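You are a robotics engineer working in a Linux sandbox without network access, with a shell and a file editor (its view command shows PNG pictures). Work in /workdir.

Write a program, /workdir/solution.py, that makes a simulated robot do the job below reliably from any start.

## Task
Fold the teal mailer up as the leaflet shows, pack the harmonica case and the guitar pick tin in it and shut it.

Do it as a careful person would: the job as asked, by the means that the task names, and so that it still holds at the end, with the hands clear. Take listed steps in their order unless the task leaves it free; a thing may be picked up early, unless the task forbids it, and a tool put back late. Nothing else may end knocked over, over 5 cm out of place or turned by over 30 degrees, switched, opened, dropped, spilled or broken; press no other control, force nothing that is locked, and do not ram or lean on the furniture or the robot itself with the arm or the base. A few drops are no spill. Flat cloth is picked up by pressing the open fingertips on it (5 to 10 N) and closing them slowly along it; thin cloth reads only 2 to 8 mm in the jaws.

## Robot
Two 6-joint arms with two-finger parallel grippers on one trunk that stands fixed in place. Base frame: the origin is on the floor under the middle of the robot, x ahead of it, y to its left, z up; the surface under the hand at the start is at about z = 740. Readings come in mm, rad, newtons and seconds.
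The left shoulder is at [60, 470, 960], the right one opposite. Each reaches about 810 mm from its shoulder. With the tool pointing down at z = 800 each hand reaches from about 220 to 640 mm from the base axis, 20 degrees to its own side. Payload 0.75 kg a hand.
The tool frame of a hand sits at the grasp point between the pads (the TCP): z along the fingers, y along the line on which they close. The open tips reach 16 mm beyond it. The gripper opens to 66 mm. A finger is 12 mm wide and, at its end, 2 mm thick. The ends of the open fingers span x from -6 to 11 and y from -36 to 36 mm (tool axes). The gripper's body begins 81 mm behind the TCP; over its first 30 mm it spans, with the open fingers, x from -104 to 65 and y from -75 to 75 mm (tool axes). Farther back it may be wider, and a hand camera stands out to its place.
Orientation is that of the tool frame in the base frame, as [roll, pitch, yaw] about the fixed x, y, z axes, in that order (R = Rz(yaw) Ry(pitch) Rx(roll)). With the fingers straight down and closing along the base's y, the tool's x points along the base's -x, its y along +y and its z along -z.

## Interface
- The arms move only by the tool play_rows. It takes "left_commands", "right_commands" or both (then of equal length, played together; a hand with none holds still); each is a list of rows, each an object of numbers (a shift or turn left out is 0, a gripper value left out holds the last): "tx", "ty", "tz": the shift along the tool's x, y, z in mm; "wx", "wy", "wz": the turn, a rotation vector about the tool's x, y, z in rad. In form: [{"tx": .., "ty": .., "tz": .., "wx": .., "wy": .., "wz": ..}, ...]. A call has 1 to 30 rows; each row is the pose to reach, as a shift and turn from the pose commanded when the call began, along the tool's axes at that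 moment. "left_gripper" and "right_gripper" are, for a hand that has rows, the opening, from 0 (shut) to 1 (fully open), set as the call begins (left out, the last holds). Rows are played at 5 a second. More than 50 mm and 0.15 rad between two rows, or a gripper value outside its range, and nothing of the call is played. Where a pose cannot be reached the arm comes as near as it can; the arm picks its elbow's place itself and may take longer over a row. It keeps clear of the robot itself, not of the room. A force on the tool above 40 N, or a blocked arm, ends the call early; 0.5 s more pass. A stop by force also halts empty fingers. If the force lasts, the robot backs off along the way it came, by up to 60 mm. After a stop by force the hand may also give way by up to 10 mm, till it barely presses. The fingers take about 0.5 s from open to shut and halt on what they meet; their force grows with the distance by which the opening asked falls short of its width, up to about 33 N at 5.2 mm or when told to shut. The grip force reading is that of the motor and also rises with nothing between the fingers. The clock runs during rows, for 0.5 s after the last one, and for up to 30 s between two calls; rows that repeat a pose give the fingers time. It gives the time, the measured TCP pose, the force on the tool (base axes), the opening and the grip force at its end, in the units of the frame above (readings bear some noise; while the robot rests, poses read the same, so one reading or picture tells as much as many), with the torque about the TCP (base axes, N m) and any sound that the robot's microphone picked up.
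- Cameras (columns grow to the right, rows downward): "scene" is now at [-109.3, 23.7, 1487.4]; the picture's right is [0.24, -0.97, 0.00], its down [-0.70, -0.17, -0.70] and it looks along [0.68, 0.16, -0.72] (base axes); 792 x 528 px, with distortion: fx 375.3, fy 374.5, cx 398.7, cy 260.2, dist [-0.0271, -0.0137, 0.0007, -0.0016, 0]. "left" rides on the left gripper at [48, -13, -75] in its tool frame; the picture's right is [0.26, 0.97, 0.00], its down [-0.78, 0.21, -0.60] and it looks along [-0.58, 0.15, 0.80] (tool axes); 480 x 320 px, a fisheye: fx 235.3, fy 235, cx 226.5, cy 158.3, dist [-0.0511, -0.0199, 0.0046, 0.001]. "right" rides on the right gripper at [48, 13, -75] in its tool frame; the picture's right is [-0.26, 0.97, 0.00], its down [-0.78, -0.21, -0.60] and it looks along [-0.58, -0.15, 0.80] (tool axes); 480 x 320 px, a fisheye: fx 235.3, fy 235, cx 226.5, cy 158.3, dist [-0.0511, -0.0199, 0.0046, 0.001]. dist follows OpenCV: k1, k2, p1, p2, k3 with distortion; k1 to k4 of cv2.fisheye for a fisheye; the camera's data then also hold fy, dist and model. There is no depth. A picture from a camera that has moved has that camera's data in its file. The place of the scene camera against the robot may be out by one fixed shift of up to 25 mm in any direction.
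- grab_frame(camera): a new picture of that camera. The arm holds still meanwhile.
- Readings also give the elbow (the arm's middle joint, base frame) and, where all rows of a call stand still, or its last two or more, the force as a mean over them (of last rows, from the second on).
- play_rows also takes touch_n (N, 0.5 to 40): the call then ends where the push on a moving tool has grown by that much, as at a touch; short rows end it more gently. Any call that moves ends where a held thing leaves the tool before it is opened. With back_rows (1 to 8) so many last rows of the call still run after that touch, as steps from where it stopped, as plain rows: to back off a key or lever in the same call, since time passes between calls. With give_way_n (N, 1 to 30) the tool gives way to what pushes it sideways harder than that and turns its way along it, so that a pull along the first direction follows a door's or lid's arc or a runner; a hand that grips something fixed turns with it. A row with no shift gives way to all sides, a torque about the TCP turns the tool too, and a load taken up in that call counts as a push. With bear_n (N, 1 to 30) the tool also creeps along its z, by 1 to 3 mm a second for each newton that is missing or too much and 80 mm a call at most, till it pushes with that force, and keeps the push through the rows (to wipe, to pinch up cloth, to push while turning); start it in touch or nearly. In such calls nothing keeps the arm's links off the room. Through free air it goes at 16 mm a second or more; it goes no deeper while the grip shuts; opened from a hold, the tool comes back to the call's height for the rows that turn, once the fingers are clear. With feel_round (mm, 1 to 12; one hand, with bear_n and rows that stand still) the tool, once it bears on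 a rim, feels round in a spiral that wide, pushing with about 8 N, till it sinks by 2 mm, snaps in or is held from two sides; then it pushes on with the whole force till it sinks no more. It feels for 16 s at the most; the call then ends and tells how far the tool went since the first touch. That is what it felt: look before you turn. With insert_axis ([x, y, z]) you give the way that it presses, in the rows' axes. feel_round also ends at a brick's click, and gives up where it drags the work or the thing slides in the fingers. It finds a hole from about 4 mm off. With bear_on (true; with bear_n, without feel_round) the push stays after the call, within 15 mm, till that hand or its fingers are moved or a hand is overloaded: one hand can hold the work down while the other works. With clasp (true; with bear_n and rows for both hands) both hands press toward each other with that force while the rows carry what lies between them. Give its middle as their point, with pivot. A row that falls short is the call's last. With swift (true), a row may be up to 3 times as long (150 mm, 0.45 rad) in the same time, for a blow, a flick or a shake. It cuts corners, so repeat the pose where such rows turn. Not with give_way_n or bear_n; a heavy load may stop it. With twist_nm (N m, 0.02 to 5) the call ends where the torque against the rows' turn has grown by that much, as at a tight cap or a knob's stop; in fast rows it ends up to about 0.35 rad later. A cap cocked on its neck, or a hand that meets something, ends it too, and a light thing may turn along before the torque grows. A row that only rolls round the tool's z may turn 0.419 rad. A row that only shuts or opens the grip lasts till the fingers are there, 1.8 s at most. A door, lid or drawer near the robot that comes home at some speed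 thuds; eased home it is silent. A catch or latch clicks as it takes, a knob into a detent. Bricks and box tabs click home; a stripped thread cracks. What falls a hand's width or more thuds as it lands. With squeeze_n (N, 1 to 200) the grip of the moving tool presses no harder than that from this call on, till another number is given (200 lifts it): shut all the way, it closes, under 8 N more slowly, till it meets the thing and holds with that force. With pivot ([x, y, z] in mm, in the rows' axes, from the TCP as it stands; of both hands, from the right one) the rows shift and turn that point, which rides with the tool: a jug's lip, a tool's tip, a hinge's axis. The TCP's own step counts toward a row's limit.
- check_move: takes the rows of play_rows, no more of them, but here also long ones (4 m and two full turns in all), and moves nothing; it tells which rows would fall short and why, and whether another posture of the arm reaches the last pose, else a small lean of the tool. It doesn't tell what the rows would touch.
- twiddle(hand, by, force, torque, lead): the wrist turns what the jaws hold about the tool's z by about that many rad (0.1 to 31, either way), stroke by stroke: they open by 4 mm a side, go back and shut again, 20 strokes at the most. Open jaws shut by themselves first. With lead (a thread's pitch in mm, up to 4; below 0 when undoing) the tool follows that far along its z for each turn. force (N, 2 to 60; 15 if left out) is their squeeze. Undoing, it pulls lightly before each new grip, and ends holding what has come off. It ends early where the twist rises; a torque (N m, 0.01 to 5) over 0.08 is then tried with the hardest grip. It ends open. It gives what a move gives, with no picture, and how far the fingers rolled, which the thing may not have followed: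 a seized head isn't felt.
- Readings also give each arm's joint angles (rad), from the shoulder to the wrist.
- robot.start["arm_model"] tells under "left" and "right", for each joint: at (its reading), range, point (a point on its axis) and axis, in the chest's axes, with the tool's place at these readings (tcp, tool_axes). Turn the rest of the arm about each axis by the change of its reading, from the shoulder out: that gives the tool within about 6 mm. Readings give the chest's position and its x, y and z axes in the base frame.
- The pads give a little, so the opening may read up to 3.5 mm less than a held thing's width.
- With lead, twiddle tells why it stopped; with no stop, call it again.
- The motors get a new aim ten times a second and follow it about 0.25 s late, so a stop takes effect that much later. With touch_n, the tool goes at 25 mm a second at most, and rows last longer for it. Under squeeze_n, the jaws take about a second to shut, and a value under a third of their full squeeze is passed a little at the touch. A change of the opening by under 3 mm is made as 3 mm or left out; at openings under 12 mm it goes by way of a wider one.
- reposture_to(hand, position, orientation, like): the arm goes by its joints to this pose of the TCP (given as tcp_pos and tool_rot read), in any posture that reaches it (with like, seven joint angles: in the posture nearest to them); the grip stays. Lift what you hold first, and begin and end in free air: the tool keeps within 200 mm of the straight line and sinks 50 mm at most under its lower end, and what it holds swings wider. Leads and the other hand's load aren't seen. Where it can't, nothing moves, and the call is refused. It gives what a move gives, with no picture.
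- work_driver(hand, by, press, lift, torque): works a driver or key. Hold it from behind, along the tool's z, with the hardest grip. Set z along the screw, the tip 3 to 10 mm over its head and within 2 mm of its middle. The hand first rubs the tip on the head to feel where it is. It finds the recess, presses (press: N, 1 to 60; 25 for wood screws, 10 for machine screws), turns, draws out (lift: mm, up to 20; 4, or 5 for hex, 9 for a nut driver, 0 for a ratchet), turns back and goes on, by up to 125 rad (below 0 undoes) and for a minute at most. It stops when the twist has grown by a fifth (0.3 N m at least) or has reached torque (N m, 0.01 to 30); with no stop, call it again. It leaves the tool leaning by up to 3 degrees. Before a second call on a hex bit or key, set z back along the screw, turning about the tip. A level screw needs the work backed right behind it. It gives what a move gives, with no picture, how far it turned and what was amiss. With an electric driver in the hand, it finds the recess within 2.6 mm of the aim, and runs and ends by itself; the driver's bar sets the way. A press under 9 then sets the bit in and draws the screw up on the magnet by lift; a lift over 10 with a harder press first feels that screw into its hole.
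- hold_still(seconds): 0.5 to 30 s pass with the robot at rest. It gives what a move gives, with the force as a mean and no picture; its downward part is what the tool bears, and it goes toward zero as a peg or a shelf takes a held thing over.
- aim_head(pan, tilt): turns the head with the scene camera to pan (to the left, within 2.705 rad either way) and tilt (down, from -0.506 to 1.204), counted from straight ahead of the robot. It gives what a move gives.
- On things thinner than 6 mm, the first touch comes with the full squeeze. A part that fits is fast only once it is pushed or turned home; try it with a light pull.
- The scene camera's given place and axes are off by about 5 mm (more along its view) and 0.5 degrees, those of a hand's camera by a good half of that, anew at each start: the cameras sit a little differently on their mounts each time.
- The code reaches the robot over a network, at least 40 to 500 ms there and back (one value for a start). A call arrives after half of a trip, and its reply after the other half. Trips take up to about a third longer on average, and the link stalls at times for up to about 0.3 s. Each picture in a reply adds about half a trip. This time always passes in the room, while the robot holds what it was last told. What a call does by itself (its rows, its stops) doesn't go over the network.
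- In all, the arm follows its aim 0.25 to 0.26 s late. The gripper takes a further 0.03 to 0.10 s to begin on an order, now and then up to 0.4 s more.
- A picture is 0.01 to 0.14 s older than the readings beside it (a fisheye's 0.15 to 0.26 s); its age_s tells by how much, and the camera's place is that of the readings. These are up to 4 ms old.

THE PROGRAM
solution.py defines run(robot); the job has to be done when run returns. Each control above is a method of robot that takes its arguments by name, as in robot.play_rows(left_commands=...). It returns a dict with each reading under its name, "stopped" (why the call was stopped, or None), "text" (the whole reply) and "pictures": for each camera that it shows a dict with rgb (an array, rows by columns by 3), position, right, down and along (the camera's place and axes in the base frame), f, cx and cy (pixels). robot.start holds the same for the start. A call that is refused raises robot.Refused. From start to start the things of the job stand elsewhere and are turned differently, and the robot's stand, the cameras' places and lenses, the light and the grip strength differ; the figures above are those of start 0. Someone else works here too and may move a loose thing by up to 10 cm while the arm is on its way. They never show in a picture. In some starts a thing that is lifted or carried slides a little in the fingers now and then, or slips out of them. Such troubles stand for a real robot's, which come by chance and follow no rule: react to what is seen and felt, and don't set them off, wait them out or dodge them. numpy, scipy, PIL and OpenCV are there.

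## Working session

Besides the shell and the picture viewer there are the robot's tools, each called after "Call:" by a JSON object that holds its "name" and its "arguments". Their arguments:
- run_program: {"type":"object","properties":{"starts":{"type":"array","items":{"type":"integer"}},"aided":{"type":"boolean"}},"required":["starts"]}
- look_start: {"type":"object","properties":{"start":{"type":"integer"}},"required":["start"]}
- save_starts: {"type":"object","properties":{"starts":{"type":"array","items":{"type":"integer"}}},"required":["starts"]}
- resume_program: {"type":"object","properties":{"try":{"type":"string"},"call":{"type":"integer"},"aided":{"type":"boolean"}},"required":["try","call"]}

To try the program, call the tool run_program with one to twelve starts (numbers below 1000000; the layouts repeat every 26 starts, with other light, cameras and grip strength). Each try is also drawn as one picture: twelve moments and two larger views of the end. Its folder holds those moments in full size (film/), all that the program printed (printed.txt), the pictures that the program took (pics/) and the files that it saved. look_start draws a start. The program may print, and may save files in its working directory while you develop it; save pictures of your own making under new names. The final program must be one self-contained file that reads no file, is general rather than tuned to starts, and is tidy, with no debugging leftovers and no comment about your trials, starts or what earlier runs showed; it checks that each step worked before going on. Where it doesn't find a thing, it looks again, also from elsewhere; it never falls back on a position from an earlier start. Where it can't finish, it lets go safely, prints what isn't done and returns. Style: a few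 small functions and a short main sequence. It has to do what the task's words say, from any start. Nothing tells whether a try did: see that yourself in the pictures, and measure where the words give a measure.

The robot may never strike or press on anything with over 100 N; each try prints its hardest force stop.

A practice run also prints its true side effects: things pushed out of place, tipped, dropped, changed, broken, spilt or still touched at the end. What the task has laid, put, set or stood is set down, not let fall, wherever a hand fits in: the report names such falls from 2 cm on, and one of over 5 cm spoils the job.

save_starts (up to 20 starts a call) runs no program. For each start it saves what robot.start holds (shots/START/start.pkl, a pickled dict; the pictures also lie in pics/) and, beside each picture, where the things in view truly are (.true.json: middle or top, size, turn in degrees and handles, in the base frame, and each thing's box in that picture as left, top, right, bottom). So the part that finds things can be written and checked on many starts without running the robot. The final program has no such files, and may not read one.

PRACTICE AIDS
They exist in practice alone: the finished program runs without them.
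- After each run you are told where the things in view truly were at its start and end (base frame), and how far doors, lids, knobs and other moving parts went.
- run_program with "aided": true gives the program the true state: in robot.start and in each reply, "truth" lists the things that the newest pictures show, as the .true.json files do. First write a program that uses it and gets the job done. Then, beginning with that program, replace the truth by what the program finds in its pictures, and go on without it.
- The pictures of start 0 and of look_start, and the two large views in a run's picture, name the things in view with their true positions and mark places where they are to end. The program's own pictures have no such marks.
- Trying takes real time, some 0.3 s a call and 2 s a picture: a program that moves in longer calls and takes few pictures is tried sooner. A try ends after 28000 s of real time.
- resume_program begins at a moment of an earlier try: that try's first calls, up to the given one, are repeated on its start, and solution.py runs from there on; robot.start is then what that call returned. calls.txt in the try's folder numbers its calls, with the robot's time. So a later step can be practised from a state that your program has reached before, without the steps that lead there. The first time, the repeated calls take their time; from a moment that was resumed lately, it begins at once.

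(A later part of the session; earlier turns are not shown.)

Call:
{"name": "run_program", "arguments": {"starts": [160,161,162,163,164,165,166,167,168,169,170,171]}}

```text
start 160: the program ran to its end; ended at 903 s after 616 calls; force stops 0; side effects: none; picture: runs/056_start160/film.png
truly, at the start (base frame, mm): teal mailer middle [364.0, 138.0, 741.0], turned -87.0 degrees; harmonica case middle [354.0, 484.0, 751.0], turned 56.0 degrees; teal mailer inside top [368.0, 138.0, 743.0], turned -87.0 degrees; guitar pick tin middle [419.0, -151.0, 749.0], turned -44.0 degrees; teal mailer left inner wall middle [353.0, 330.0, 741.0], turned to 0.0 degrees (shut 90.0, open 0.0); teal mailer right front ear middle [286.0, 24.0, 741.0], turned to -0.0 degrees (shut 90.0, open 0.0); teal mailer right wall top middle [374.0, -19.0, 741.0], turned to 0.0 degrees (shut 90.0, open 0.0); teal mailer right inner wall middle [376.0, -54.0, 741.0], turned to 0.0 degrees (shut 90.0, open 0.0); teal mailer right outer wall middle [372.0, 17.0, 741.0], turned to -0.0 degrees (shut 90.0, open 0.0); teal mailer left wall top middle [355.0, 295.0, 741.0], turned to 0.0 degrees (shut 90.0, open 0.0); teal mailer left outer wall middle [357.0, 259.0, 741.0], turned to -0.0 degrees (shut 90.0, open 0.0); teal mailer front wall middle [278.0, 133.0, 741.0], turned to 0.0 degrees (shut 90.0, open 0.0); teal mailer left back ear middle [443.0, 252.0, 741.0], turned to 0.0 degrees (shut 90.0, open 0.0); teal mailer right back ear middle [456.0, 35.0, 741.0], turned to 0.0 degrees (shut 90.0, open 0.0); teal mailer left front ear middle [273.0, 241.0, 741.0], turned to -0.0 degrees (shut 90.0, open 0.0); teal mailer left lid wing middle [529.0, 249.0, 741.0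], turned to 0.0 degrees (shut 90.0, open 0.0)
truly, at the end (base frame, mm): teal mailer middle [378.0, 1.0, 741.0], turned -88.0 degrees; teal mailer left wall top middle [375.0, 86.0, 806.0], turned to 93.1 degrees (shut 90.0, open 0.0); teal mailer right wall top middle [382.0, -84.0, 806.0], turned to 93.6 degrees (shut 90.0, open 0.0); teal mailer left outer wall middle [375.0, 90.0, 774.0], turned to 89.6 degrees (shut 90.0, open 0.0); teal mailer left inner wall middle [375.0, 82.0, 774.0], turned to 86.3 degrees (shut 90.0, open 0.0); teal mailer right outer wall middle [382.0, -87.0, 774.0], turned to 89.6 degrees (shut 90.0, open 0.0); teal mailer right inner wall middle [382.0, -80.0, 774.0], turned to 85.7 degrees (shut 90.0, open 0.0); teal mailer lid middle [379.0, 1.0, 804.0], turned to 91.5 degrees (shut 90.0, open 0.0); teal mailer front wall middle [324.0, -1.0, 774.0], turned to 89.3 degrees (shut 90.0, open 0.0); mailer leaflet middle [744.0, 329.0, 873.0], turned -77.0 degrees
truly, parts that move: teal mailer left inner wall turns from 90 (shut) to 0 (open) degrees: 0 at the start, 0 to 109.5 on the way, 86.3 at the end; teal mailer right front ear turns from 90 (shut) to 0 (open) degrees: -0 at the start, -29.7 to 172 on the way, 89.5 at the end; teal mailer right wall top turns from 90 (shut) to 0 (open) degrees: 0 at the start, -5.8 to 98.6 on the way, 93.6 at the end; teal mailer right inner wall turns from 90 (shut) to 0 (open) degrees: 0 at the start, 0 to 109.7 on the way, 85.7 at the end; teal mailer right outer wall turns from 90 (shut) to 0 (open) degrees: -0 at the start, -0 to 90.6 on the way, 89.6 at the end; teal mailer left wall top turns from 90 (shut) to 0 (open) degrees: 0 at the start, -6 to 98.6 on the way, 93.1 at the end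; teal mailer left outer wall turns from 90 (shut) to 0 (open) degrees: -0 at the start, -0 to 90.6 on the way, 89.6 at the end; teal mailer front wall turns from 90 (shut) to 0 (open) degrees: 0 at the start, 0 to 147.6 on the way, 89.3 at the end
The mailer is packed and shut.

start 161: the program ran to its end; ended at 1050 s after 732 calls; force stops 0; side effects: none; picture: runs/056_start161/film.png
truly, at the start (base frame, mm): teal mailer middle [342.0, 0.0, 741.0], turned -85.0 degrees; harmonica case middle [300.0, 343.0, 751.0], turned -178.0 degrees; teal mailer inside top [346.0, 1.0, 743.0], turned -85.0 degrees; guitar pick tin middle [305.0, -315.0, 749.0], turned 169.0 degrees; teal mailer left inner wall middle [326.0, 192.0, 741.0], turned to 0.0 degrees (shut 90.0, open 0.0); teal mailer left wall top middle [329.0, 157.0, 741.0], turned to 0.0 degrees (shut 90.0, open 0.0); teal mailer right outer wall middle [351.0, -120.0, 741.0], turned to -0.0 degrees (shut 90.0, open 0.0); teal mailer right wall top middle [354.0, -156.0, 741.0], turned to 0.0 degrees (shut 90.0, open 0.0); teal mailer left outer wall middle [332.0, 121.0, 741.0], turned to -0.0 degrees (shut 90.0, open 0.0); teal mailer left back ear middle [418.0, 116.0, 741.0], turned to 0.0 degrees (shut 90.0, open 0.0); teal mailer right front ear middle [266.0, -115.0, 741.0], turned to -0.0 degrees (shut 90.0, open 0.0); teal mailer right inner wall middle [357.0, -191.0, 741.0], turned to 0.0 degrees (shut 90.0, open 0.0); teal mailer right back ear middle [435.0, -101.0, 741.0], turned to 0.0 degrees (shut 90.0, open 0.0); teal mailer front wall middle [256.0, -7.0, 741.0], turned to 0.0 degrees (shut 90.0, open 0.0); teal mailer left lid wing middle [504.0, 115.0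, 741.0], turned to 0.0 degrees (shut 90.0, open 0.0); teal mailer left front ear middle [248.0, 102.0, 741.0], turned to -0.0 degrees (shut 90.0, open 0.0)
truly, at the end (base frame, mm): teal mailer middle [389.0, -5.0, 741.0], turned -91.0 degrees; teal mailer right wall top middle [388.0, -90.0, 806.0], turned to 94.0 degrees (shut 90.0, open 0.0); teal mailer left wall top middle [390.0, 81.0, 806.0], turned to 93.5 degrees (shut 90.0, open 0.0); teal mailer right outer wall middle [388.0, -93.0, 774.0], turned to 89.6 degrees (shut 90.0, open 0.0); teal mailer right lid wing middle [390.0, -82.0, 780.0], turned to 89.1 degrees (shut 90.0, open 0.0); teal mailer right inner wall middle [389.0, -86.0, 774.0], turned to 85.4 degrees (shut 90.0, open 0.0); teal mailer left outer wall middle [390.0, 84.0, 774.0], turned to 89.6 degrees (shut 90.0, open 0.0); teal mailer left inner wall middle [390.0, 77.0, 774.0], turned to 85.9 degrees (shut 90.0, open 0.0); teal mailer lid middle [390.0, -5.0, 804.0], turned to 91.5 degrees (shut 90.0, open 0.0); teal mailer front wall middle [335.0, -4.0, 774.0], turned to 89.4 degrees (shut 90.0, open 0.0); linen napkin middle [618.0, -482.0, 757.0], its own corners [[640.0, -467.0, 741.0], [658.0, -564.0, 743.0], [679.0, -558.0, 761.0], [628.0, -349.0, 741.0]], 28% lying open; blue shorts middle [504.0, 632.0, 766.0], its own corners (two of the hem, then the upper outer ends) [[427.0, 659.0, 741.0], [603.0, 670.0, 741.0], [493.0, 627.0, 761.0], [483.0, 657.0, 768.0]], the middle of its top edge [432.0, 671.0, 765.0], 21% lying open
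truly, parts that move: teal mailer left inner wall turns from 90 (shut) to 0 (open) degrees: 0 at the start, 0 to 107.6 on the way, 85.9 at the end; teal mailer left wall top turns from 90 (shut) to 0 (open) degrees: 0 at the start, -5.5 to 98.9 on the way, 93.5 at the end; teal mailer right outer wall turns from 90 (shut) to 0 (open) degrees: -0 at the start, -0 to 90.6 on the way, 89.6 at the end; teal mailer right wall top turns from 90 (shut) to 0 (open) degrees: 0 at the start, -6.1 to 99 on the way, 94 at the end; teal mailer left outer wall turns from 90 (shut) to 0 (open) degrees: -0 at the start, -0 to 90.5 on the way, 89.6 at the end; teal mailer left back ear turns from 90 (shut) to 0 (open) degrees: 0 at the start, -77.2 to 172 on the way, 89.5 at the end; teal mailer right front ear turns from 90 (shut) to 0 (open) degrees: -0 at the start, -48.5 to 172 on the way, 89.5 at the end; teal mailer right inner wall turns from 90 (shut) to 0 (open) degrees: 0 at the start, 0 to 108.1 on the way, 85.4 at the end
fold the back wall: the finger doesn't get under the left back ear
The mailer is packed and shut.

start 162: the program ran to its end; ended at 922 s after 639 calls; force stops 0; side effects: none; picture: runs/056_start162/film.png
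truly, at the start (base frame, mm): teal mailer middle [429.0, 88.0, 741.0], turned -48.0 degrees; harmonica case middle [404.0, 413.0, 751.0], turned -172.0 degrees; teal mailer inside top [432.0, 91.0, 743.0], turned -48.0 degrees; guitar pick tin middle [453.0, -245.0, 749.0], turned 150.0 degrees; teal mailer left lid wing middle [488.0, 278.0, 741.0], turned to 0.0 degrees (shut 90.0, open 0.0); teal mailer left back ear middle [419.0, 226.0, 741.0], turned to 0.0 degrees (shut 90.0, open 0.0); teal mailer front wall middle [365.0, 30.0, 741.0], turned to 0.0 degrees (shut 90.0, open 0.0); teal mailer right front ear middle [439.0, -50.0, 741.0], turned to -0.0 degrees (shut 90.0, open 0.0); teal mailer left front ear middle [293.0, 111.0, 741.0], turned to -0.0 degrees (shut 90.0, open 0.0); teal mailer left inner wall middle [300.0, 230.0, 741.0], turned to 0.0 degrees (shut 90.0, open 0.0); teal mailer left wall top middle [324.0, 204.0, 741.0], turned to 0.0 degrees (shut 90.0, open 0.0); teal mailer left outer wall middle [348.0, 177.0, 741.0], turned to -0.0 degrees (shut 90.0, open 0.0); teal mailer lid middle [556.0, 203.0, 741.0], turned to -0.0 degrees (shut 90.0, open 0.0); teal mailer back wall middle [493.0, 146.0, 741.0], turned to -0.0 degrees (shut 90.0, open 0.0); teal mailer tuck flap middle [616.0, 258.0, 741.0], turned to -0.0 degrees (shut 90.0, open 0.0); teal mailer right outer wall middle [510.0, -2.0, 741.0], turned to -0.0 degrees (shut 90.0, open 0.0)
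truly, at the end (base frame, mm): teal mailer middle [386.0, -6.0, 741.0], turned -89.0 degrees; teal mailer right wall top middle [387.0, -91.0, 806.0], turned to 93.6 degrees (shut 90.0, open 0.0); teal mailer left wall top middle [385.0, 79.0, 806.0], turned to 93.7 degrees (shut 90.0, open 0.0); teal mailer right outer wall middle [387.0, -95.0, 774.0], turned to 89.6 degrees (shut 90.0, open 0.0); teal mailer right inner wall middle [387.0, -88.0, 774.0], turned to 85.7 degrees (shut 90.0, open 0.0); teal mailer left outer wall middle [385.0, 82.0, 774.0], turned to 89.6 degrees (shut 90.0, open 0.0); teal mailer left inner wall middle [385.0, 75.0, 774.0], turned to 85.7 degrees (shut 90.0, open 0.0); teal mailer lid middle [386.0, -6.0, 804.0], turned to 91.5 degrees (shut 90.0, open 0.0); teal mailer front wall middle [332.0, -7.0, 774.0], turned to 89.4 degrees (shut 90.0, open 0.0); teal mailer back wall middle [439.0, -6.0, 774.0], turned to 91.0 degrees (shut 90.0, open 0.0)
truly, parts that move: teal mailer left lid wing turns from 90 (shut) to 0 (open) degrees: 0 at the start, -1.5 to 123.4 on the way, 89.1 at the end; teal mailer left back ear turns from 90 (shut) to 0 (open) degrees: 0 at the start, -77.7 to 172 on the way, 89.5 at the end; teal mailer front wall turns from 90 (shut) to 0 (open) degrees: 0 at the start, 0 to 154.6 on the way, 89.4 at the end; teal mailer right front ear turns from 90 (shut) to 0 (open) degrees: -0 at the start, -57 to 172 on the way, 89.5 at the end; teal mailer left front ear turns from 90 (shut) to 0 (open) degrees: -0 at the start, -57 to 172 on the way, 89.6 at the end; teal mailer left inner wall turns from 90 (shut) to 0 (open) degrees: 0 at the start, 0 to 102.2 on the way, 85.7 at the end; teal mailer left wall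 top turns from 90 (shut) to 0 (open) degrees: 0 at the start, -5.6 to 98.9 on the way, 93.7 at the end; teal mailer left outer wall turns from 90 (shut) to 0 (open) degrees: -0 at the start, -0 to 90.6 on the way, 89.6 at the end
The mailer is packed and shut.

start 163: the program ran to its end; ended at 932 s after 657 calls; force stops 0; side effects: none; picture: runs/056_start163/film.png
truly, at the start (base frame, mm): teal mailer middle [370.0, 9.0, 741.0], turned -58.0 degrees; harmonica case middle [336.0, 350.0, 751.0], turned -66.0 degrees; teal mailer inside top [373.0, 11.0, 743.0], turned -58.0 degrees; guitar pick tin middle [345.0, -268.0, 749.0], turned -44.0 degrees; teal mailer left back ear middle [384.0, 146.0, 741.0], turned to 0.0 degrees (shut 90.0, open 0.0); teal mailer left lid wing middle [461.0, 186.0, 741.0], turned to 0.0 degrees (shut 90.0, open 0.0); teal mailer left wall top middle [286.0, 142.0, 741.0], turned to 0.0 degrees (shut 90.0, open 0.0); teal mailer left outer wall middle [306.0, 111.0, 741.0], turned to -0.0 degrees (shut 90.0, open 0.0); teal mailer left inner wall middle [268.0, 172.0, 741.0], turned to 0.0 degrees (shut 90.0, open 0.0); teal mailer back wall middle [443.0, 55.0, 741.0], turned to -0.0 degrees (shut 90.0, open 0.0); teal mailer lid middle [515.0, 100.0, 741.0], turned to -0.0 degrees (shut 90.0, open 0.0); teal mailer left front ear middle [240.0, 56.0, 741.0], turned to -0.0 degrees (shut 90.0, open 0.0); teal mailer right front ear middle [356.0, -128.0, 741.0], turned to -0.0 degrees (shut 90.0, open 0.0); teal mailer tuck flap middle [584.0, 143.0, 741.0], turned to -0.0 degrees (shut 90.0, open 0.0); teal mailer front wall middle [297.0, -37.0, 741.0], turned to 0.0 degrees (shut 90.0, open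 0.0); teal mailer right outer wall middle [434.0, -93.0, 741.0], turned to -0.0 degrees (shut 90.0, open 0.0)
truly, at the end (base frame, mm): teal mailer middle [383.0, -3.0, 741.0], turned -93.0 degrees; teal mailer right wall top middle [378.0, -88.0, 806.0], turned to 93.3 degrees (shut 90.0, open 0.0); teal mailer left wall top middle [388.0, 82.0, 806.0], turned to 93.6 degrees (shut 90.0, open 0.0); teal mailer right outer wall middle [378.0, -91.0, 774.0], turned to 89.6 degrees (shut 90.0, open 0.0); teal mailer right inner wall middle [378.0, -84.0, 774.0], turned to 86.0 degrees (shut 90.0, open 0.0); teal mailer left outer wall middle [388.0, 86.0, 774.0], turned to 89.6 degrees (shut 90.0, open 0.0); teal mailer left inner wall middle [388.0, 79.0, 774.0], turned to 85.7 degrees (shut 90.0, open 0.0); teal mailer lid middle [383.0, -3.0, 804.0], turned to 91.5 degrees (shut 90.0, open 0.0); teal mailer front wall middle [329.0, 1.0, 774.0], turned to 89.4 degrees (shut 90.0, open 0.0); linen napkin middle [625.0, -487.0, 757.0], its own corners [[646.0, -473.0, 741.0], [662.0, -570.0, 743.0], [683.0, -565.0, 761.0], [639.0, -354.0, 741.0]], 28% lying open
truly, parts that move: teal mailer left back ear turns from 90 (shut) to 0 (open) degrees: 0 at the start, -77.3 to 172 on the way, 89.5 at the end; teal mailer left lid wing turns from 90 (shut) to 0 (open) degrees: 0 at the start, -1.5 to 117.9 on the way, 89.1 at the end; teal mailer left wall top turns from 90 (shut) to 0 (open) degrees: 0 at the start, -5.6 to 97.9 on the way, 93.6 at the end; teal mailer left outer wall turns from 90 (shut) to 0 (open) degrees: -0 at the start, -0 to 90.6 on the way, 89.6 at the end; teal mailer left inner wall turns from 90 (shut) to 0 (open) degrees: 0 at the start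, 0 to 109 on the way, 85.7 at the end; teal mailer back wall turns from 90 (shut) to 0 (open) degrees: -0 at the start, -0 to 160.9 on the way, 91.2 at the end; teal mailer lid turns from 90 (shut) to 0 (open) degrees: -0 at the start, -82.6 to 91.5 on the way, 91.5 at the end; teal mailer left front ear turns from 90 (shut) to 0 (open) degrees: -0 at the start, -47.1 to 172 on the way, 89.8 at the end
move the harmonica case aside: stopped in row 10 (left hand): the held thing left the tool; the commanded pose is now the measured one
The mailer is packed and shut.

start 164: the program ran to its end; ended at 944 s after 662 calls; force stops 0; side effects: none; picture: runs/056_start164/film.png
truly, at the start (base frame, mm): teal mailer middle [372.0, -13.0, 741.0], turned -134.0 degrees; harmonica case middle [370.0, 323.0, 751.0], turned 110.0 degrees; teal mailer inside top [375.0, -16.0, 743.0], turned -134.0 degrees; guitar pick tin middle [316.0, -311.0, 749.0], turned -68.0 degrees; teal mailer right back ear middle [357.0, -151.0, 741.0], turned to 0.0 degrees (shut 90.0, open 0.0); teal mailer right lid wing middle [425.0, -205.0, 741.0], turned to 0.0 degrees (shut 90.0, open 0.0); teal mailer left front ear middle [386.0, 124.0, 741.0], turned to -0.0 degrees (shut 90.0, open 0.0); teal mailer right outer wall middle [288.0, -100.0, 741.0], turned to -0.0 degrees (shut 90.0, open 0.0); teal mailer right wall top middle [263.0, -126.0, 741.0], turned to 0.0 degrees (shut 90.0, open 0.0); teal mailer back wall middle [434.0, -74.0, 741.0], turned to -0.0 degrees (shut 90.0, open 0.0); teal mailer lid middle [495.0, -133.0, 741.0], turned to -0.0 degrees (shut 90.0, open 0.0); teal mailer left wall top middle [481.0, 99.0, 741.0], turned to 0.0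 degrees (shut 90.0, open 0.0); teal mailer right inner wall middle [238.0, -151.0, 741.0], turned to 0.0 degrees (shut 90.0, open 0.0); teal mailer left outer wall middle [456.0, 73.0, 741.0], turned to -0.0 degrees (shut 90.0, open 0.0); teal mailer left inner wall middle [506.0, 124.0, 741.0], turned to 0.0 degrees (shut 90.0, open 0.0); teal mailer front wall middle [310.0, 47.0, 741.0], turned to 0.0 degrees (shut 90.0, open 0.0)
truly, at the end (base frame, mm): teal mailer middle [389.0, -3.0, 741.0], turned -91.0 degrees; teal mailer right wall top middle [388.0, -88.0, 806.0], turned to 93.2 degrees (shut 90.0, open 0.0); teal mailer left wall top middle [391.0, 83.0, 806.0], turned to 93.3 degrees (shut 90.0, open 0.0); teal mailer right outer wall middle [388.0, -91.0, 774.0], turned to 89.6 degrees (shut 90.0, open 0.0); teal mailer right lid wing middle [389.0, -80.0, 780.0], turned to 89.1 degrees (shut 90.0, open 0.0); teal mailer right inner wall middle [388.0, -84.0, 774.0], turned to 86.2 degrees (shut 90.0, open 0.0); teal mailer left outer wall middle [391.0, 86.0, 774.0], turned to 89.6 degrees (shut 90.0, open 0.0); teal mailer left inner wall middle [391.0, 79.0, 774.0], turned to 86.1 degrees (shut 90.0, open 0.0); teal mailer lid middle [390.0, -3.0, 804.0], turned to 91.5 degrees (shut 90.0, open 0.0); teal mailer front wall middle [335.0, -2.0, 774.0], turned to 89.4 degrees (shut 90.0, open 0.0); teal mailer back wall middle [443.0, -4.0, 774.0], turned to 91.0 degrees (shut 90.0, open 0.0); linen napkin middle [583.0, -563.0, 757.0], its own corners [[606.0, -552.0, 741.0], [610.0, -651.0, 743.0], [631.0, -648.0, 761.0], [613.0, -433.0, 741.0]], 28% lying open
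truly, parts that move: teal mailer right back ear turns from 90 (shut) to 0 (open) degrees: 0 at the start, -77.3 to 172 on the way, 89.5 at the end; teal mailer right lid wing turns from 90 (shut) to 0 (open) degrees: 0 at the start, 0 to 119.8 on the way, 89.1 at the end; teal mailer left front ear turns from 90 (shut) to 0 (open) degrees: -0 at the start, -51.9 to 172 on the way, 89.8 at the end; teal mailer right outer wall turns from 90 (shut) to 0 (open) degrees: -0 at the start, -0 to 90.5 on the way, 89.6 at the end; teal mailer right wall top turns from 90 (shut) to 0 (open) degrees: 0 at the start, -6.3 to 99 on the way, 93.2 at the end; teal mailer back wall turns from 90 (shut) to 0 (open) degrees: -0 at the start, -0 to 160.9 on the way, 91 at the end; teal mailer lid turns from 90 (shut) to 0 (open) degrees: -0 at the start, -84 to 91.5 on the way, 91.5 at the end; teal mailer left wall top turns from 90 (shut) to 0 (open) degrees: 0 at the start, -5.4 to 99 on the way, 93.3 at the end
move the harmonica case aside: the harmonica case isn't in the fingers
The mailer is packed and shut.

start 165: the program ran to its end; ended at 1012 s after 634 calls; force stops 0; side effects: none; picture: runs/056_start165/film.png
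truly, at the start (base frame, mm): teal mailer middle [351.0, 6.0, 741.0], turned -119.0 degrees; harmonica case middle [298.0, 367.0, 751.0], turned 36.0 degrees; teal mailer inside top [354.0, 4.0, 743.0], turned -119.0 degrees; guitar pick tin middle [361.0, -298.0, 749.0], turned 15.0 degrees; teal mailer left inner wall middle [443.0, 174.0, 741.0], turned to 0.0 degrees (shut 90.0, open 0.0); teal mailer left wall top middle [426.0, 143.0, 741.0], turned to 0.0 degrees (shut 90.0, open 0.0); teal mailer left outer wall middle [409.0, 112.0, 741.0], turned to -0.0 degrees (shut 90.0, open 0.0); teal mailer left front ear middle [329.0, 142.0, 741.0], turned to -0.0 degrees (shut 90.0, open 0.0); teal mailer left back ear middle [478.0, 60.0, 741.0], turned to 0.0 degrees (shut 90.0, open 0.0); teal mailer right outer wall middle [292.0, -100.0, 741.0], turned to -0.0 degrees (shut 90.0, open 0.0); teal mailer right wall top middle [275.0, -132.0, 741.0], turned to 0.0 degrees (shut 90.0, open 0.0); teal mailer right front ear middle [224.0, -49.0, 741.0], turned to -0.0 degrees (shut 90.0, open 0.0); teal mailer front wall middle [275.0, 47.0, 741.0], turned to 0.0 degrees (shut 90.0, open 0.0); teal mailer right inner wall middle [258.0, -163.0, 741.0], turned to 0.0 degrees (shut 90.0, open 0.0); teal mailer right back ear middle [373.0, -131.0, 741.0], turned to 0.0 degrees (shut 90.0, open 0.0); teal mailer left lid wing middle [550.0, 11.0, 741.0], turned to 0.0 degrees (shut 90.0, open 0.0)
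truly, at the end (base frame, mm): teal mailer middle [381.0, -5.0, 741.0], turned -92.0 degrees; teal mailer right wall top middle [378.0, -90.0, 806.0], turned to 93.7 degrees (shut 90.0, open 0.0); teal mailer left wall top middle [385.0, 80.0, 806.0], turned to 93.8 degrees (shut 90.0, open 0.0); teal mailer right outer wall middle [378.0, -94.0, 774.0], turned to 89.6 degrees (shut 90.0, open 0.0); teal mailer left outer wall middle [385.0, 83.0, 774.0], turned to 89.6 degrees (shut 90.0, open 0.0); teal mailer right lid wing middle [380.0, -83.0, 780.0], turned to 89.1 degrees (shut 90.0, open 0.0); teal mailer right inner wall middle [378.0, -87.0, 774.0], turned to 85.6 degrees (shut 90.0, open 0.0); teal mailer left inner wall middle [385.0, 76.0, 774.0], turned to 85.6 degrees (shut 90.0, open 0.0); teal mailer lid middle [382.0, -5.0, 804.0], turned to 91.5 degrees (shut 90.0, open 0.0); teal mailer front wall middle [327.0, -3.0, 774.0], turned to 89.4 degrees (shut 90.0, open 0.0); teal mailer back wall middle [435.0, -7.0, 774.0], turned to 91.0 degrees (shut 90.0, open 0.0); linen napkin middle [622.0, -493.0, 757.0], its own corners [[643.0, -478.0, 741.0], [663.0, -575.0, 743.0], [683.0, -569.0, 761.0], [631.0, -360.0, 741.0]], 28% lying open; blue shorts middle [498.0, 620.0, 766.0], its own corners (two of the hem, then the upper outer ends) [[421.0, 646.0, 741.0], [597.0, 659.0, 741.0], [488.0, 615.0, 761.0], [477.0, 645.0, 768.0]], the middle of its top edge [426.0, 658.0, 765.0], 21% lying open
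truly, parts that move: teal mailer left inner wall turns from 90 (shut) to 0 (open) degrees: 0 at the start, 0 to 108.6 on the way, 85.6 at the end; teal mailer left wall top turns from 90 (shut) to 0 (open) degrees: 0 at the start, -5.3 to 98.7 on the way, 93.8 at the end; teal mailer left outer wall turns from 90 (shut) to 0 (open) degrees: -0 at the start, -0 to 90.6 on the way, 89.6 at the end; teal mailer left front ear turns from 90 (shut) to 0 (open) degrees: -0 at the start, -50.1 to 172 on the way, 89.6 at the end; teal mailer left back ear turns from 90 (shut) to 0 (open) degrees: 0 at the start, -76.9 to 172 on the way, 89.5 at the end; teal mailer right outer wall turns from 90 (shut) to 0 (open) degrees: -0 at the start, -0 to 90.6 on the way, 89.6 at the end; teal mailer right wall top turns from 90 (shut) to 0 (open) degrees: 0 at the start, -6.1 to 98.8 on the way, 93.7 at the end; teal mailer right front ear turns from 90 (shut) to 0 (open) degrees: -0 at the start, -50.1 to 172 on the way, 89.5 at the end
The mailer is packed and shut.

start 166: the program ran to its end; ended at 1020 s after 656 calls; force stops 0; side effects: none; picture: runs/056_start166/film.png
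truly, at the start (base frame, mm): teal mailer middle [285.0, -74.0, 741.0], turned -64.0 degrees; harmonica case middle [410.0, 313.0, 751.0], turned 60.0 degrees; teal mailer inside top [289.0, -72.0, 743.0], turned -64.0 degrees; guitar pick tin middle [309.0, -355.0, 749.0], turned -140.0 degrees; teal mailer left back ear middle [313.0, 61.0, 741.0], turned to 0.0 degrees (shut 90.0, open 0.0); teal mailer left lid wing middle [394.0, 93.0, 741.0], turned to 0.0 degrees (shut 90.0, open 0.0); teal mailer left wall top middle [215.0, 67.0, 741.0], turned to -0.0 degrees (shut 90.0, open 0.0); teal mailer left outer wall middle [231.0, 35.0, 741.0], turned to -0.0 degrees (shut 90.0, open 0.0); teal mailer left inner wall middle [200.0, 98.0, 741.0], turned to 0.0 degrees (shut 90.0, open 0.0); teal mailer right wall top middle [355.0, -214.0, 741.0], turned to 0.0 degrees (shut 90.0, open 0.0); teal mailer back wall middle [363.0, -35.0, 741.0], turned to -0.0 degrees (shut 90.0, open 0.0); teal mailer lid middle [439.0, 2.0, 741.0], turned to -0.0 degrees (shut 90.0, open 0.0); teal mailer right inner wall middle [371.0, -246.0, 741.0], turned to 0.0 degrees (shut 90.0, open 0.0); teal mailer right outer wall middle [339.0, -182.0, 741.0], turned to -0.0 degrees (shut 90.0, open 0.0); teal mailer right front ear middle [257.0, -209.0, 741.0], turned to -0.0 degrees (shut 90.0, open 0.0); teal mailer right back ear middle [410.0, -133.0, 741.0], turned to 0.0 degrees (shut 90.0, open 0.0)
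truly, at the end (base frame, mm): teal mailer middle [379.0, -3.0, 741.0], turned -93.0 degrees; teal mailer right wall top middle [375.0, -88.0, 806.0], turned to 93.3 degrees (shut 90.0, open 0.0); teal mailer left wall top middle [383.0, 82.0, 806.0], turned to 93.3 degrees (shut 90.0, open 0.0); teal mailer right outer wall middle [375.0, -92.0, 774.0], turned to 89.6 degrees (shut 90.0, open 0.0); teal mailer left outer wall middle [383.0, 85.0, 774.0], turned to 89.6 degrees (shut 90.0, open 0.0); teal mailer right lid wing middle [377.0, -81.0, 780.0], turned to 89.1 degrees (shut 90.0, open 0.0); teal mailer right inner wall middle [375.0, -85.0, 774.0], turned to 86.0 degrees (shut 90.0, open 0.0); teal mailer left inner wall middle [383.0, 78.0, 774.0], turned to 86.1 degrees (shut 90.0, open 0.0); teal mailer lid middle [380.0, -3.0, 804.0], turned to 91.5 degrees (shut 90.0, open 0.0); teal mailer front wall middle [325.0, -1.0, 774.0], turned to 89.3 degrees (shut 90.0, open 0.0); blue shorts middle [526.0, 569.0, 766.0], its own corners (two of the hem, then the upper outer ends) [[450.0, 599.0, 741.0], [626.0, 603.0, 741.0], [515.0, 565.0, 761.0], [506.0, 595.0, 768.0]], the middle of its top edge [455.0, 611.0, 764.0], 21% lying open; linen napkin middle [593.0, -549.0, 757.0], its own corners [[615.0, -535.0, 741.0], [630.0, -633.0, 743.0], [651.0, -628.0, 761.0], [609.0, -416.0, 741.0]], 28% lying open
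truly, parts that move: teal mailer left back ear turns from 90 (shut) to 0 (open) degrees: 0 at the start, -77.9 to 172 on the way, 89.5 at the end; teal mailer left lid wing turns from 90 (shut) to 0 (open) degrees: 0 at the start, -1.4 to 118.3 on the way, 89.1 at the end; teal mailer left wall top turns from 90 (shut) to 0 (open) degrees: -0 at the start, -0 to 97.8 on the way, 93.3 at the end; teal mailer left outer wall turns from 90 (shut) to 0 (open) degrees: -0 at the start, -0 to 90.5 on the way, 89.6 at the end; teal mailer left inner wall turns from 90 (shut) to 0 (open) degrees: 0 at the start, -8.3 to 109.4 on the way, 86.1 at the end; teal mailer right wall top turns from 90 (shut) to 0 (open) degrees: 0 at the start, -6.3 to 97.8 on the way, 93.3 at the end; teal mailer back wall turns from 90 (shut) to 0 (open) degrees: -0 at the start, -0 to 161 on the way, 91.2 at the end; teal mailer lid turns from 90 (shut) to 0 (open) degrees: -0 at the start, -84.8 to 91.5 on the way, 91.5 at the end
The mailer is packed and shut.

start 167: the program ran to its end; ended at 959 s after 646 calls; force stops 0; side effects: none; picture: runs/056_start167/film.png
truly, at the start (base frame, mm): teal mailer middle [410.0, 76.0, 741.0], turned -53.0 degrees; harmonica case middle [408.0, 436.0, 751.0], turned 106.0 degrees; teal mailer inside top [413.0, 78.0, 743.0], turned -53.0 degrees; guitar pick tin middle [374.0, -218.0, 749.0], turned -98.0 degrees; teal mailer right front ear middle [407.0, -62.0, 741.0], turned to -0.0 degrees (shut 90.0, open 0.0); teal mailer front wall middle [341.0, 24.0, 741.0], turned to 0.0 degrees (shut 90.0, open 0.0); teal mailer right outer wall middle [483.0, -21.0, 741.0], turned to -0.0 degrees (shut 90.0, open 0.0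); teal mailer right wall top middle [504.0, -50.0, 741.0], turned to 0.0 degrees (shut 90.0, open 0.0); teal mailer left wall top middle [316.0, 202.0, 741.0], turned to 0.0 degrees (shut 90.0, open 0.0); teal mailer left outer wall middle [338.0, 173.0, 741.0], turned to -0.0 degrees (shut 90.0, open 0.0); teal mailer left inner wall middle [295.0, 230.0, 741.0], turned to 0.0 degrees (shut 90.0, open 0.0); teal mailer left front ear middle [277.0, 112.0, 741.0], turned to -0.0 degrees (shut 90.0, open 0.0); teal mailer left back ear middle [413.0, 214.0, 741.0], turned to 0.0 degrees (shut 90.0, open 0.0); teal mailer right inner wall middle [525.0, -78.0, 741.0], turned to 0.0 degrees (shut 90.0, open 0.0); teal mailer right back ear middle [544.0, 40.0, 741.0], turned to 0.0 degrees (shut 90.0, open 0.0); teal mailer back wall middle [480.0, 128.0, 741.0], turned to -0.0 degrees (shut 90.0, open 0.0)
truly, at the end (base frame, mm): teal mailer middle [381.0, -5.0, 741.0], turned -92.0 degrees; teal mailer right wall top middle [378.0, -90.0, 806.0], turned to 93.2 degrees (shut 90.0, open 0.0); teal mailer right outer wall middle [378.0, -93.0, 774.0], turned to 89.6 degrees (shut 90.0, open 0.0); teal mailer left wall top middle [384.0, 81.0, 806.0], turned to 93.2 degrees (shut 90.0, open 0.0); teal mailer right lid wing middle [379.0, -82.0, 780.0], turned to 89.1 degrees (shut 90.0, open 0.0); teal mailer right inner wall middle [378.0, -86.0, 774.0], turned to 86.2 degrees (shut 90.0, open 0.0); teal mailer left outer wall middle [384.0, 84.0, 774.0], turned to 89.6 degrees (shut 90.0, open 0.0); teal mailer left inner wall middle [384.0, 77.0, 774.0], turned to 86.2 degrees (shut 90.0, open 0.0); teal mailer lid middle [381.0, -5.0, 804.0], turned to 91.5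 degrees (shut 90.0, open 0.0); teal mailer front wall middle [327.0, -3.0, 774.0], turned to 89.4 degrees (shut 90.0, open 0.0); linen napkin middle [673.0, -415.0, 757.0], its own corners [[694.0, -399.0, 741.0], [716.0, -496.0, 743.0], [737.0, -489.0, 761.0], [678.0, -281.0, 741.0]], 28% lying open; mailer leaflet middle [771.0, 219.0, 873.0], turned -82.0 degrees
truly, parts that move: teal mailer right front ear turns from 90 (shut) to 0 (open) degrees: -0 at the start, -55.1 to 172 on the way, 89.5 at the end; teal mailer front wall turns from 90 (shut) to 0 (open) degrees: 0 at the start, 0 to 154 on the way, 89.4 at the end; teal mailer right outer wall turns from 90 (shut) to 0 (open) degrees: -0 at the start, -0 to 90.6 on the way, 89.6 at the end; teal mailer right wall top turns from 90 (shut) to 0 (open) degrees: 0 at the start, -7 to 98.2 on the way, 93.2 at the end; teal mailer left wall top turns from 90 (shut) to 0 (open) degrees: 0 at the start, -5.9 to 99 on the way, 93.2 at the end; teal mailer left outer wall turns from 90 (shut) to 0 (open) degrees: -0 at the start, -0 to 90.6 on the way, 89.6 at the end; teal mailer left inner wall turns from 90 (shut) to 0 (open) degrees: 0 at the start, 0 to 110 on the way, 86.2 at the end; teal mailer left front ear turns from 90 (shut) to 0 (open) degrees: -0 at the start, -55.1 to 172 on the way, 89.7 at the end
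The mailer is packed and shut.

start 168: the program ran to its end; ended at 1054 s after 681 calls; force stops 2, the hardest at 50 N; side effects: none; picture: runs/056_start168/film.png
truly, at the start (base frame, mm): teal mailer middle [326.0, -19.0, 741.0], turned -69.0 degrees; harmonica case middle [279.0, 373.0, 751.0], turned -6.0 degrees; teal mailer inside top [330.0, -18.0, 743.0], turned -69.0 degrees; guitar pick tin middle [421.0, -290.0, 749.0], turned 99.0 degrees; teal mailer right outer wall middle [369.0, -132.0, 741.0], turned to -0.0 degrees (shut 90.0, open 0.0); teal mailer right front ear middle [285.0, -151.0, 741.0], turned to -0.0 degrees (shut 90.0, open 0.0); teal mailer right wall top middle [382.0, -166.0, 741.0], turned to 0.0 degrees (shut 90.0, open 0.0); teal mailer right inner wall middle [394.0, -199.0, 741.0], turned to 0.0 degrees (shut 90.0, open 0.0); teal mailer front wall middle [246.0, -49.0, 741.0], turned to 0.0 degrees (shut 90.0, open 0.0); teal mailer right back ear middle [444.0, -91.0, 741.0], turned to 0.0 degrees (shut 90.0, open 0.0); teal mailer left wall top middle [271.0, 128.0, 741.0], turned to 0.0 degrees (shut 90.0, open 0.0); teal mailer left back ear middle [367.0, 113.0, 741.0], turned to 0.0 degrees (shut 90.0, open 0.0); teal mailer left inner wall middle [258.0, 161.0, 741.0], turned to 0.0 degrees (shut 90.0, open 0.0); teal mailer left outer wall middle [283.0, 94.0, 741.0], turned to -0.0 degrees (shut 90.0, open 0.0); teal mailer back wall middle [407.0, 12.0, 741.0], turned to -0.0 degrees (shut 90.0, open 0.0); teal mailer left lid wing middle [451.0, 136.0, 741.0], turned to 0.0 degrees (shut 90.0, open 0.0)
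truly, at the end (base frame, mm): teal mailer middle [383.0, -8.0, 741.0], turned -92.0 degrees; teal mailer right wall top middle [380.0, -93.0, 806.0], turned to 93.7 degrees (shut 90.0, open 0.0); teal mailer left wall top middle [387.0, 78.0, 806.0], turned to 93.5 degrees (shut 90.0, open 0.0); teal mailer right outer wall middle [380.0, -96.0, 774.0], turned to 89.6 degrees (shut 90.0, open 0.0); teal mailer left outer wall middle [387.0, 81.0, 774.0], turned to 89.6 degrees (shut 90.0, open 0.0); teal mailer right inner wall middle [380.0, -89.0, 774.0], turned to 85.6 degrees (shut 90.0, open 0.0); teal mailer left inner wall middle [387.0, 74.0, 774.0], turned to 85.9 degrees (shut 90.0, open 0.0); teal mailer lid middle [384.0, -8.0, 804.0], turned to 91.5 degrees (shut 90.0, open 0.0); teal mailer front wall middle [329.0, -5.0, 774.0], turned to 89.4 degrees (shut 90.0, open 0.0); teal mailer back wall middle [437.0, -10.0, 774.0], turned to 91.0 degrees (shut 90.0, open 0.0); linen napkin middle [693.0, -433.0, 757.0], its own corners [[713.0, -416.0, 741.0], [741.0, -511.0, 743.0], [761.0, -503.0, 761.0], [690.0, -299.0, 741.0]], 28% lying open
truly, parts that move: teal mailer right outer wall turns from 90 (shut) to 0 (open) degrees: -0 at the start, -0 to 90.6 on the way, 89.6 at the end; teal mailer right front ear turns from 90 (shut) to 0 (open) degrees: -0 at the start, -52.3 to 172 on the way, 89.5 at the end; teal mailer right wall top turns from 90 (shut) to 0 (open) degrees: 0 at the start, -6.2 to 98.8 on the way, 93.7 at the end; teal mailer right inner wall turns from 90 (shut) to 0 (open) degrees: 0 at the start, 0 to 109.7 on the way, 85.6 at the end; teal mailer front wall turns from 90 (shut) to 0 (open) degrees: 0 at the start, 0 to 153.2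 on the way, 89.4 at the end; teal mailer right back ear turns from 90 (shut) to 0 (open) degrees: 0 at the start, -78 to 172 on the way, 89.5 at the end; teal mailer left wall top turns from 90 (shut) to 0 (open) degrees: 0 at the start, -5.6 to 98.2 on the way, 93.5 at the end; teal mailer left back ear turns from 90 (shut) to 0 (open) degrees: 0 at the start, -78 to 172 on the way, 89.5 at the end
move the harmonica case aside: stopped in row 3 (left hand): the force on the tool passed its limit at 42 N (the readings are from after the stop); the commanded pose is now the measured one
fold the left front ear: stopped (left hand): the force on the tool passed its limit at 50 N (the readings are from after the stop); the commanded pose is now the measured one
The mailer is packed and shut.

start 169: the program ran to its end; ended at 1130 s after 688 calls; force stops 0; side effects: none; picture: runs/056_start169/film.png
truly, at the start (base frame, mm): teal mailer middle [321.0, -48.0, 741.0], turned -77.0 degrees; harmonica case middle [467.0, 251.0, 751.0], turned -63.0 degrees; teal mailer inside top [325.0, -47.0, 743.0], turned -77.0 degrees; guitar pick tin middle [288.0, -330.0, 749.0], turned -79.0 degrees; teal mailer right wall top middle [358.0, -200.0, 741.0], turned to 0.0 degrees (shut 90.0, open 0.0); teal mailer right inner wall middle [366.0, -234.0, 741.0], turned to 0.0 degrees (shut 90.0, open 0.0); teal mailer right outer wall middle [350.0, -165.0, 741.0], turned to -0.0 degrees (shut 90.0, open 0.0); teal mailer right back ear middle [430.0, -134.0, 741.0], turned to 0.0 degrees (shut 90.0, open 0.0); teal mailer right front ear middle [264.0, -173.0, 741.0], turned to -0.0 degrees (shut 90.0, open 0.0); teal mailer left wall top middle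 [285.0, 105.0, 741.0], turned to 0.0 degrees (shut 90.0, open 0.0); teal mailer left outer wall middle [293.0, 70.0, 741.0], turned to -0.0 degrees (shut 90.0, open 0.0); teal mailer left back ear middle [379.0, 78.0, 741.0], turned to 0.0 degrees (shut 90.0, open 0.0); teal mailer left inner wall middle [277.0, 139.0, 741.0], turned to 0.0 degrees (shut 90.0, open 0.0); teal mailer left lid wing middle [465.0, 90.0, 741.0], turned to 0.0 degrees (shut 90.0, open 0.0); teal mailer left front ear middle [213.0, 39.0, 741.0], turned to -0.0 degrees (shut 90.0, open 0.0); teal mailer back wall middle [406.0, -27.0, 741.0], turned to -0.0 degrees (shut 90.0, open 0.0)
truly, at the end (base frame, mm): teal mailer middle [372.0, 1.0, 741.0], turned -91.0 degrees; teal mailer left wall top middle [374.0, 86.0, 806.0], turned to 93.2 degrees (shut 90.0, open 0.0); teal mailer right wall top middle [371.0, -84.0, 806.0], turned to 93.2 degrees (shut 90.0, open 0.0); teal mailer left outer wall middle [374.0, 89.0, 774.0], turned to 89.6 degrees (shut 90.0, open 0.0); teal mailer right outer wall middle [371.0, -88.0, 774.0], turned to 89.6 degrees (shut 90.0, open 0.0); teal mailer left inner wall middle [374.0, 82.0, 774.0], turned to 86.1 degrees (shut 90.0, open 0.0); teal mailer right inner wall middle [371.0, -81.0, 774.0], turned to 86.2 degrees (shut 90.0, open 0.0); teal mailer lid middle [373.0, 1.0, 804.0], turned to 91.5 degrees (shut 90.0, open 0.0); teal mailer front wall middle [318.0, 2.0, 774.0], turned to 89.4 degrees (shut 90.0, open 0.0); mailer leaflet middle [714.0, -235.0, 873.0], turned -100.0 degrees; linen napkin middle [463.0, -609.0, 757.0], its own corners [[488.0, -600.0, 741.0], [479.0, -699.0, 743.0], [500.0, -699.0, 761.0], [510.0, -483.0, 741.0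]], 28% lying open; blue shorts middle [663.0, 494.0, 766.0], its own corners (two of the hem, then the upper outer ends) [[597.0, 540.0, 741.0], [769.0, 503.0, 741.0], [652.0, 492.0, 761.0], [650.0, 523.0, 768.0]], the middle of its top edge [605.0, 551.0, 765.0], 21% lying open
truly, parts that move: teal mailer right wall top turns from 90 (shut) to 0 (open) degrees: 0 at the start, 0 to 98.2 on the way, 93.2 at the end; teal mailer right inner wall turns from 90 (shut) to 0 (open) degrees: 0 at the start, -9.5 to 108.3 on the way, 86.2 at the end; teal mailer right outer wall turns from 90 (shut) to 0 (open) degrees: -0 at the start, -0 to 90.5 on the way, 89.6 at the end; teal mailer right back ear turns from 90 (shut) to 0 (open) degrees: 0 at the start, -78.3 to 172 on the way, 89.5 at the end; teal mailer right front ear turns from 90 (shut) to 0 (open) degrees: -0 at the start, -54.1 to 172 on the way, 89.5 at the end; teal mailer left wall top turns from 90 (shut) to 0 (open) degrees: 0 at the start, -3.7 to 97.9 on the way, 93.2 at the end; teal mailer left outer wall turns from 90 (shut) to 0 (open) degrees: -0 at the start, -0 to 90.6 on the way, 89.6 at the end; teal mailer left back ear turns from 90 (shut) to 0 (open) degrees: 0 at the start, -78.3 to 172 on the way, 89.5 at the end
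pack the pick tin: stopped in row 16 (right hand): the held thing left the tool; the commanded pose is now the measured one
pack the pick tin: stopped in row 10 (right hand): the held thing left the tool; the commanded pose is now the measured one
The mailer is packed and shut.

start 170: the program ran to its end; ended at 991 s after 636 calls; force stops 0; side effects: none; picture: runs/056_start170/film.png
truly, at the start (base frame, mm): teal mailer middle [356.0, 27.0, 741.0], turned -72.0 degrees; harmonica case middle [397.0, 344.0, 751.0], turned 177.0 degrees; teal mailer inside top [359.0, 28.0, 743.0], turned -72.0 degrees; guitar pick tin middle [372.0, -333.0, 749.0], turned 8.0 degrees; teal mailer right front ear middle [309.0, -103.0, 741.0], turned to -0.0 degrees (shut 90.0, open 0.0); teal mailer left outer wall middle [317.0, 142.0, 741.0], turned to -0.0 degrees (shut 90.0, open 0.0); teal mailer left wall top middle [306.0, 176.0, 741.0], turned to 0.0 degrees (shut 90.0, open 0.0); teal mailer right outer wall middle [394.0, -88.0, 741.0], turned to -0.0 degrees (shut 90.0, open 0.0); teal mailer right wall top middle [405.0, -122.0, 741.0], turned to 0.0 degrees (shut 90.0, open 0.0); teal mailer left back ear middle [402.0, 157.0, 741.0], turned to 0.0 degrees (shut 90.0, open 0.0); teal mailer right inner wall middle [416.0, -155.0, 741.0], turned to 0.0 degrees (shut 90.0, open 0.0); teal mailer left inner wall middle [295.0, 209.0, 741.0], turned to 0.0 degrees (shut 90.0, open 0.0); teal mailer left front ear middle [240.0, 103.0, 741.0], turned to -0.0 degrees (shut 90.0, open 0.0); teal mailer back wall middle [438.0, 54.0, 741.0], turned to -0.0 degrees (shut 90.0, open 0.0); teal mailer front wall middle [274.0, 0.0, 741.0],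 turned to 0.0 degrees (shut 90.0, open 0.0); teal mailer right back ear middle [471.0, -49.0, 741.0], turned to 0.0 degrees (shut 90.0, open 0.0)
truly, at the end (base frame, mm): teal mailer middle [379.0, -3.0, 741.0], turned -93.0 degrees; teal mailer right wall top middle [374.0, -88.0, 806.0], turned to 93.1 degrees (shut 90.0, open 0.0); teal mailer left wall top middle [385.0, 82.0, 806.0], turned to 92.9 degrees (shut 90.0, open 0.0); teal mailer right outer wall middle [374.0, -91.0, 774.0], turned to 89.6 degrees (shut 90.0, open 0.0); teal mailer right lid wing middle [376.0, -80.0, 780.0], turned to 89.1 degrees (shut 90.0, open 0.0); teal mailer right inner wall middle [375.0, -84.0, 774.0], turned to 86.3 degrees (shut 90.0, open 0.0); teal mailer left outer wall middle [385.0, 85.0, 774.0], turned to 89.6 degrees (shut 90.0, open 0.0); teal mailer left inner wall middle [384.0, 78.0, 774.0], turned to 86.4 degrees (shut 90.0, open 0.0); teal mailer lid middle [380.0, -3.0, 804.0], turned to 91.5 degrees (shut 90.0, open 0.0); teal mailer front wall middle [325.0, 0.0, 774.0], turned to 89.3 degrees (shut 90.0, open 0.0); linen napkin middle [570.0, -567.0, 757.0], its own corners [[594.0, -556.0, 741.0], [597.0, -655.0, 743.0], [618.0, -653.0, 761.0], [602.0, -437.0, 741.0]], 28% lying open
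truly, parts that move: teal mailer right front ear turns from 90 (shut) to 0 (open) degrees: -0 at the start, -53.3 to 172 on the way, 89.7 at the end; teal mailer left outer wall turns from 90 (shut) to 0 (open) degrees: -0 at the start, -0 to 90.6 on the way, 89.6 at the end; teal mailer left wall top turns from 90 (shut) to 0 (open) degrees: 0 at the start, -5.8 to 98.8 on the way, 92.9 at the end; teal mailer right outer wall turns from 90 (shut) to 0 (open) degrees: -0 at the start, -0 to 90.6 on the way, 89.6 at the end; teal mailer right wall top turns from 90 (shut) to 0 (open) degrees: 0 at the start, -6.7 to 98.9 on the way, 93.1 at the end; teal mailer left back ear turns from 90 (shut) to 0 (open) degrees: 0 at the start, -78.1 to 172 on the way, 89.5 at the end; teal mailer right inner wall turns from 90 (shut) to 0 (open) degrees: 0 at the start, 0 to 109.4 on the way, 86.3 at the end; teal mailer left inner wall turns from 90 (shut) to 0 (open) degrees: 0 at the start, 0 to 108.5 on the way, 86.4 at the end
move the pick tin aside: stopped in row 1 (right hand): the held thing left the tool; the commanded pose is now the measured one
The mailer is packed and shut.

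start 171: the program ran to its end; ended at 1003 s after 636 calls; force stops 0; side effects: none; picture: runs/056_start171/film.png
truly, at the start (base frame, mm): teal mailer middle [433.0, 104.0, 741.0], turned -53.0 degrees; harmonica case middle [389.0, 384.0, 751.0], turned -47.0 degrees; teal mailer inside top [437.0, 107.0, 743.0], turned -53.0 degrees; guitar pick tin middle [487.0, -266.0, 749.0], turned -118.0 degrees; teal mailer right front ear middle [431.0, -34.0, 741.0], turned to -0.0 degrees (shut 90.0, open 0.0); teal mailer front wall middle [365.0, 52.0, 741.0], turned to 0.0 degrees (shut 90.0, open 0.0); teal mailer left wall top middle [338.0, 229.0, 741.0], turned to 0.0 degrees (shut 90.0, open 0.0); teal mailer left outer wall middle [360.0, 201.0, 741.0], turned to -0.0 degrees (shut 90.0, open 0.0); teal mailer left inner wall middle [317.0, 257.0, 741.0], turned to 0.0 degrees (shut 90.0, open 0.0); teal mailer left back ear middle [435.0, 243.0, 741.0], turned to 0.0 degrees (shut 90.0, open 0.0); teal mailer left front ear middle [300.0, 140.0, 741.0], turned to -0.0 degrees (shut 90.0, open 0.0); teal mailer right outer wall middle [507.0, 8.0, 741.0], turned to -0.0 degrees (shut 90.0, open 0.0); teal mailer right wall top middle [528.0, -20.0, 741.0], turned to 0.0 degrees (shut 90.0, open 0.0); teal mailer right inner wall middle [550.0, -48.0, 741.0], turned to 0.0 degrees (shut 90.0, open 0.0); teal mailer left lid wing middle [509.0, 289.0, 741.0], turned to 0.0 degrees (shut 90.0, open 0.0); teal mailer back wall middle [502.0, 157.0, 741.0], turned to -0.0 degrees (shut 90.0, open 0.0)
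truly, at the end (base frame, mm): teal mailer middle [382.0, 4.0, 741.0], turned -89.0 degrees; teal mailer left wall top middle [381.0, 89.0, 806.0], turned to 92.9 degrees (shut 90.0, open 0.0); teal mailer right wall top middle [382.0, -81.0, 806.0], turned to 93.2 degrees (shut 90.0, open 0.0); teal mailer left outer wall middle [381.0, 93.0, 774.0], turned to 89.6 degrees (shut 90.0, open 0.0); teal mailer right outer wall middle [382.0, -85.0, 774.0], turned to 89.6 degrees (shut 90.0, open 0.0); teal mailer left inner wall middle [381.0, 85.0, 774.0], turned to 86.4 degrees (shut 90.0, open 0.0); teal mailer right inner wall middle [382.0, -77.0, 774.0], turned to 86.1 degrees (shut 90.0, open 0.0); teal mailer lid middle [382.0, 4.0, 804.0], turned to 91.5 degrees (shut 90.0, open 0.0); teal mailer front wall middle [327.0, 3.0, 774.0], turned to 89.4 degrees (shut 90.0, open 0.0)
truly, parts that move: teal mailer right front ear turns from 90 (shut) to 0 (open) degrees: -0 at the start, -56.7 to 172 on the way, 89.7 at the end; teal mailer front wall turns from 90 (shut) to 0 (open) degrees: 0 at the start, 0 to 154.5 on the way, 89.4 at the end; teal mailer left wall top turns from 90 (shut) to 0 (open) degrees: 0 at the start, -6 to 98.7 on the way, 92.9 at the end; teal mailer left outer wall turns from 90 (shut) to 0 (open) degrees: -0 at the start, -0 to 90.6 on the way, 89.6 at the end; teal mailer left inner wall turns from 90 (shut) to 0 (open) degrees: 0 at the start, 0 to 109.1 on the way, 86.4 at the end; teal mailer left back ear turns from 90 (shut) to 0 (open) degrees: 0 at the start, -78.2 to 172 on the way, 89.5 at the end; teal mailer left front ear turns from 90 (shut) to 0 (open) degrees: -0 at the start, -56.7 to 172 on the way, 89.9 at the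 end; teal mailer right outer wall turns from 90 (shut) to 0 (open) degrees: -0 at the start, -0 to 90.6 on the way, 89.6 at the end
The mailer is packed and shut.
```

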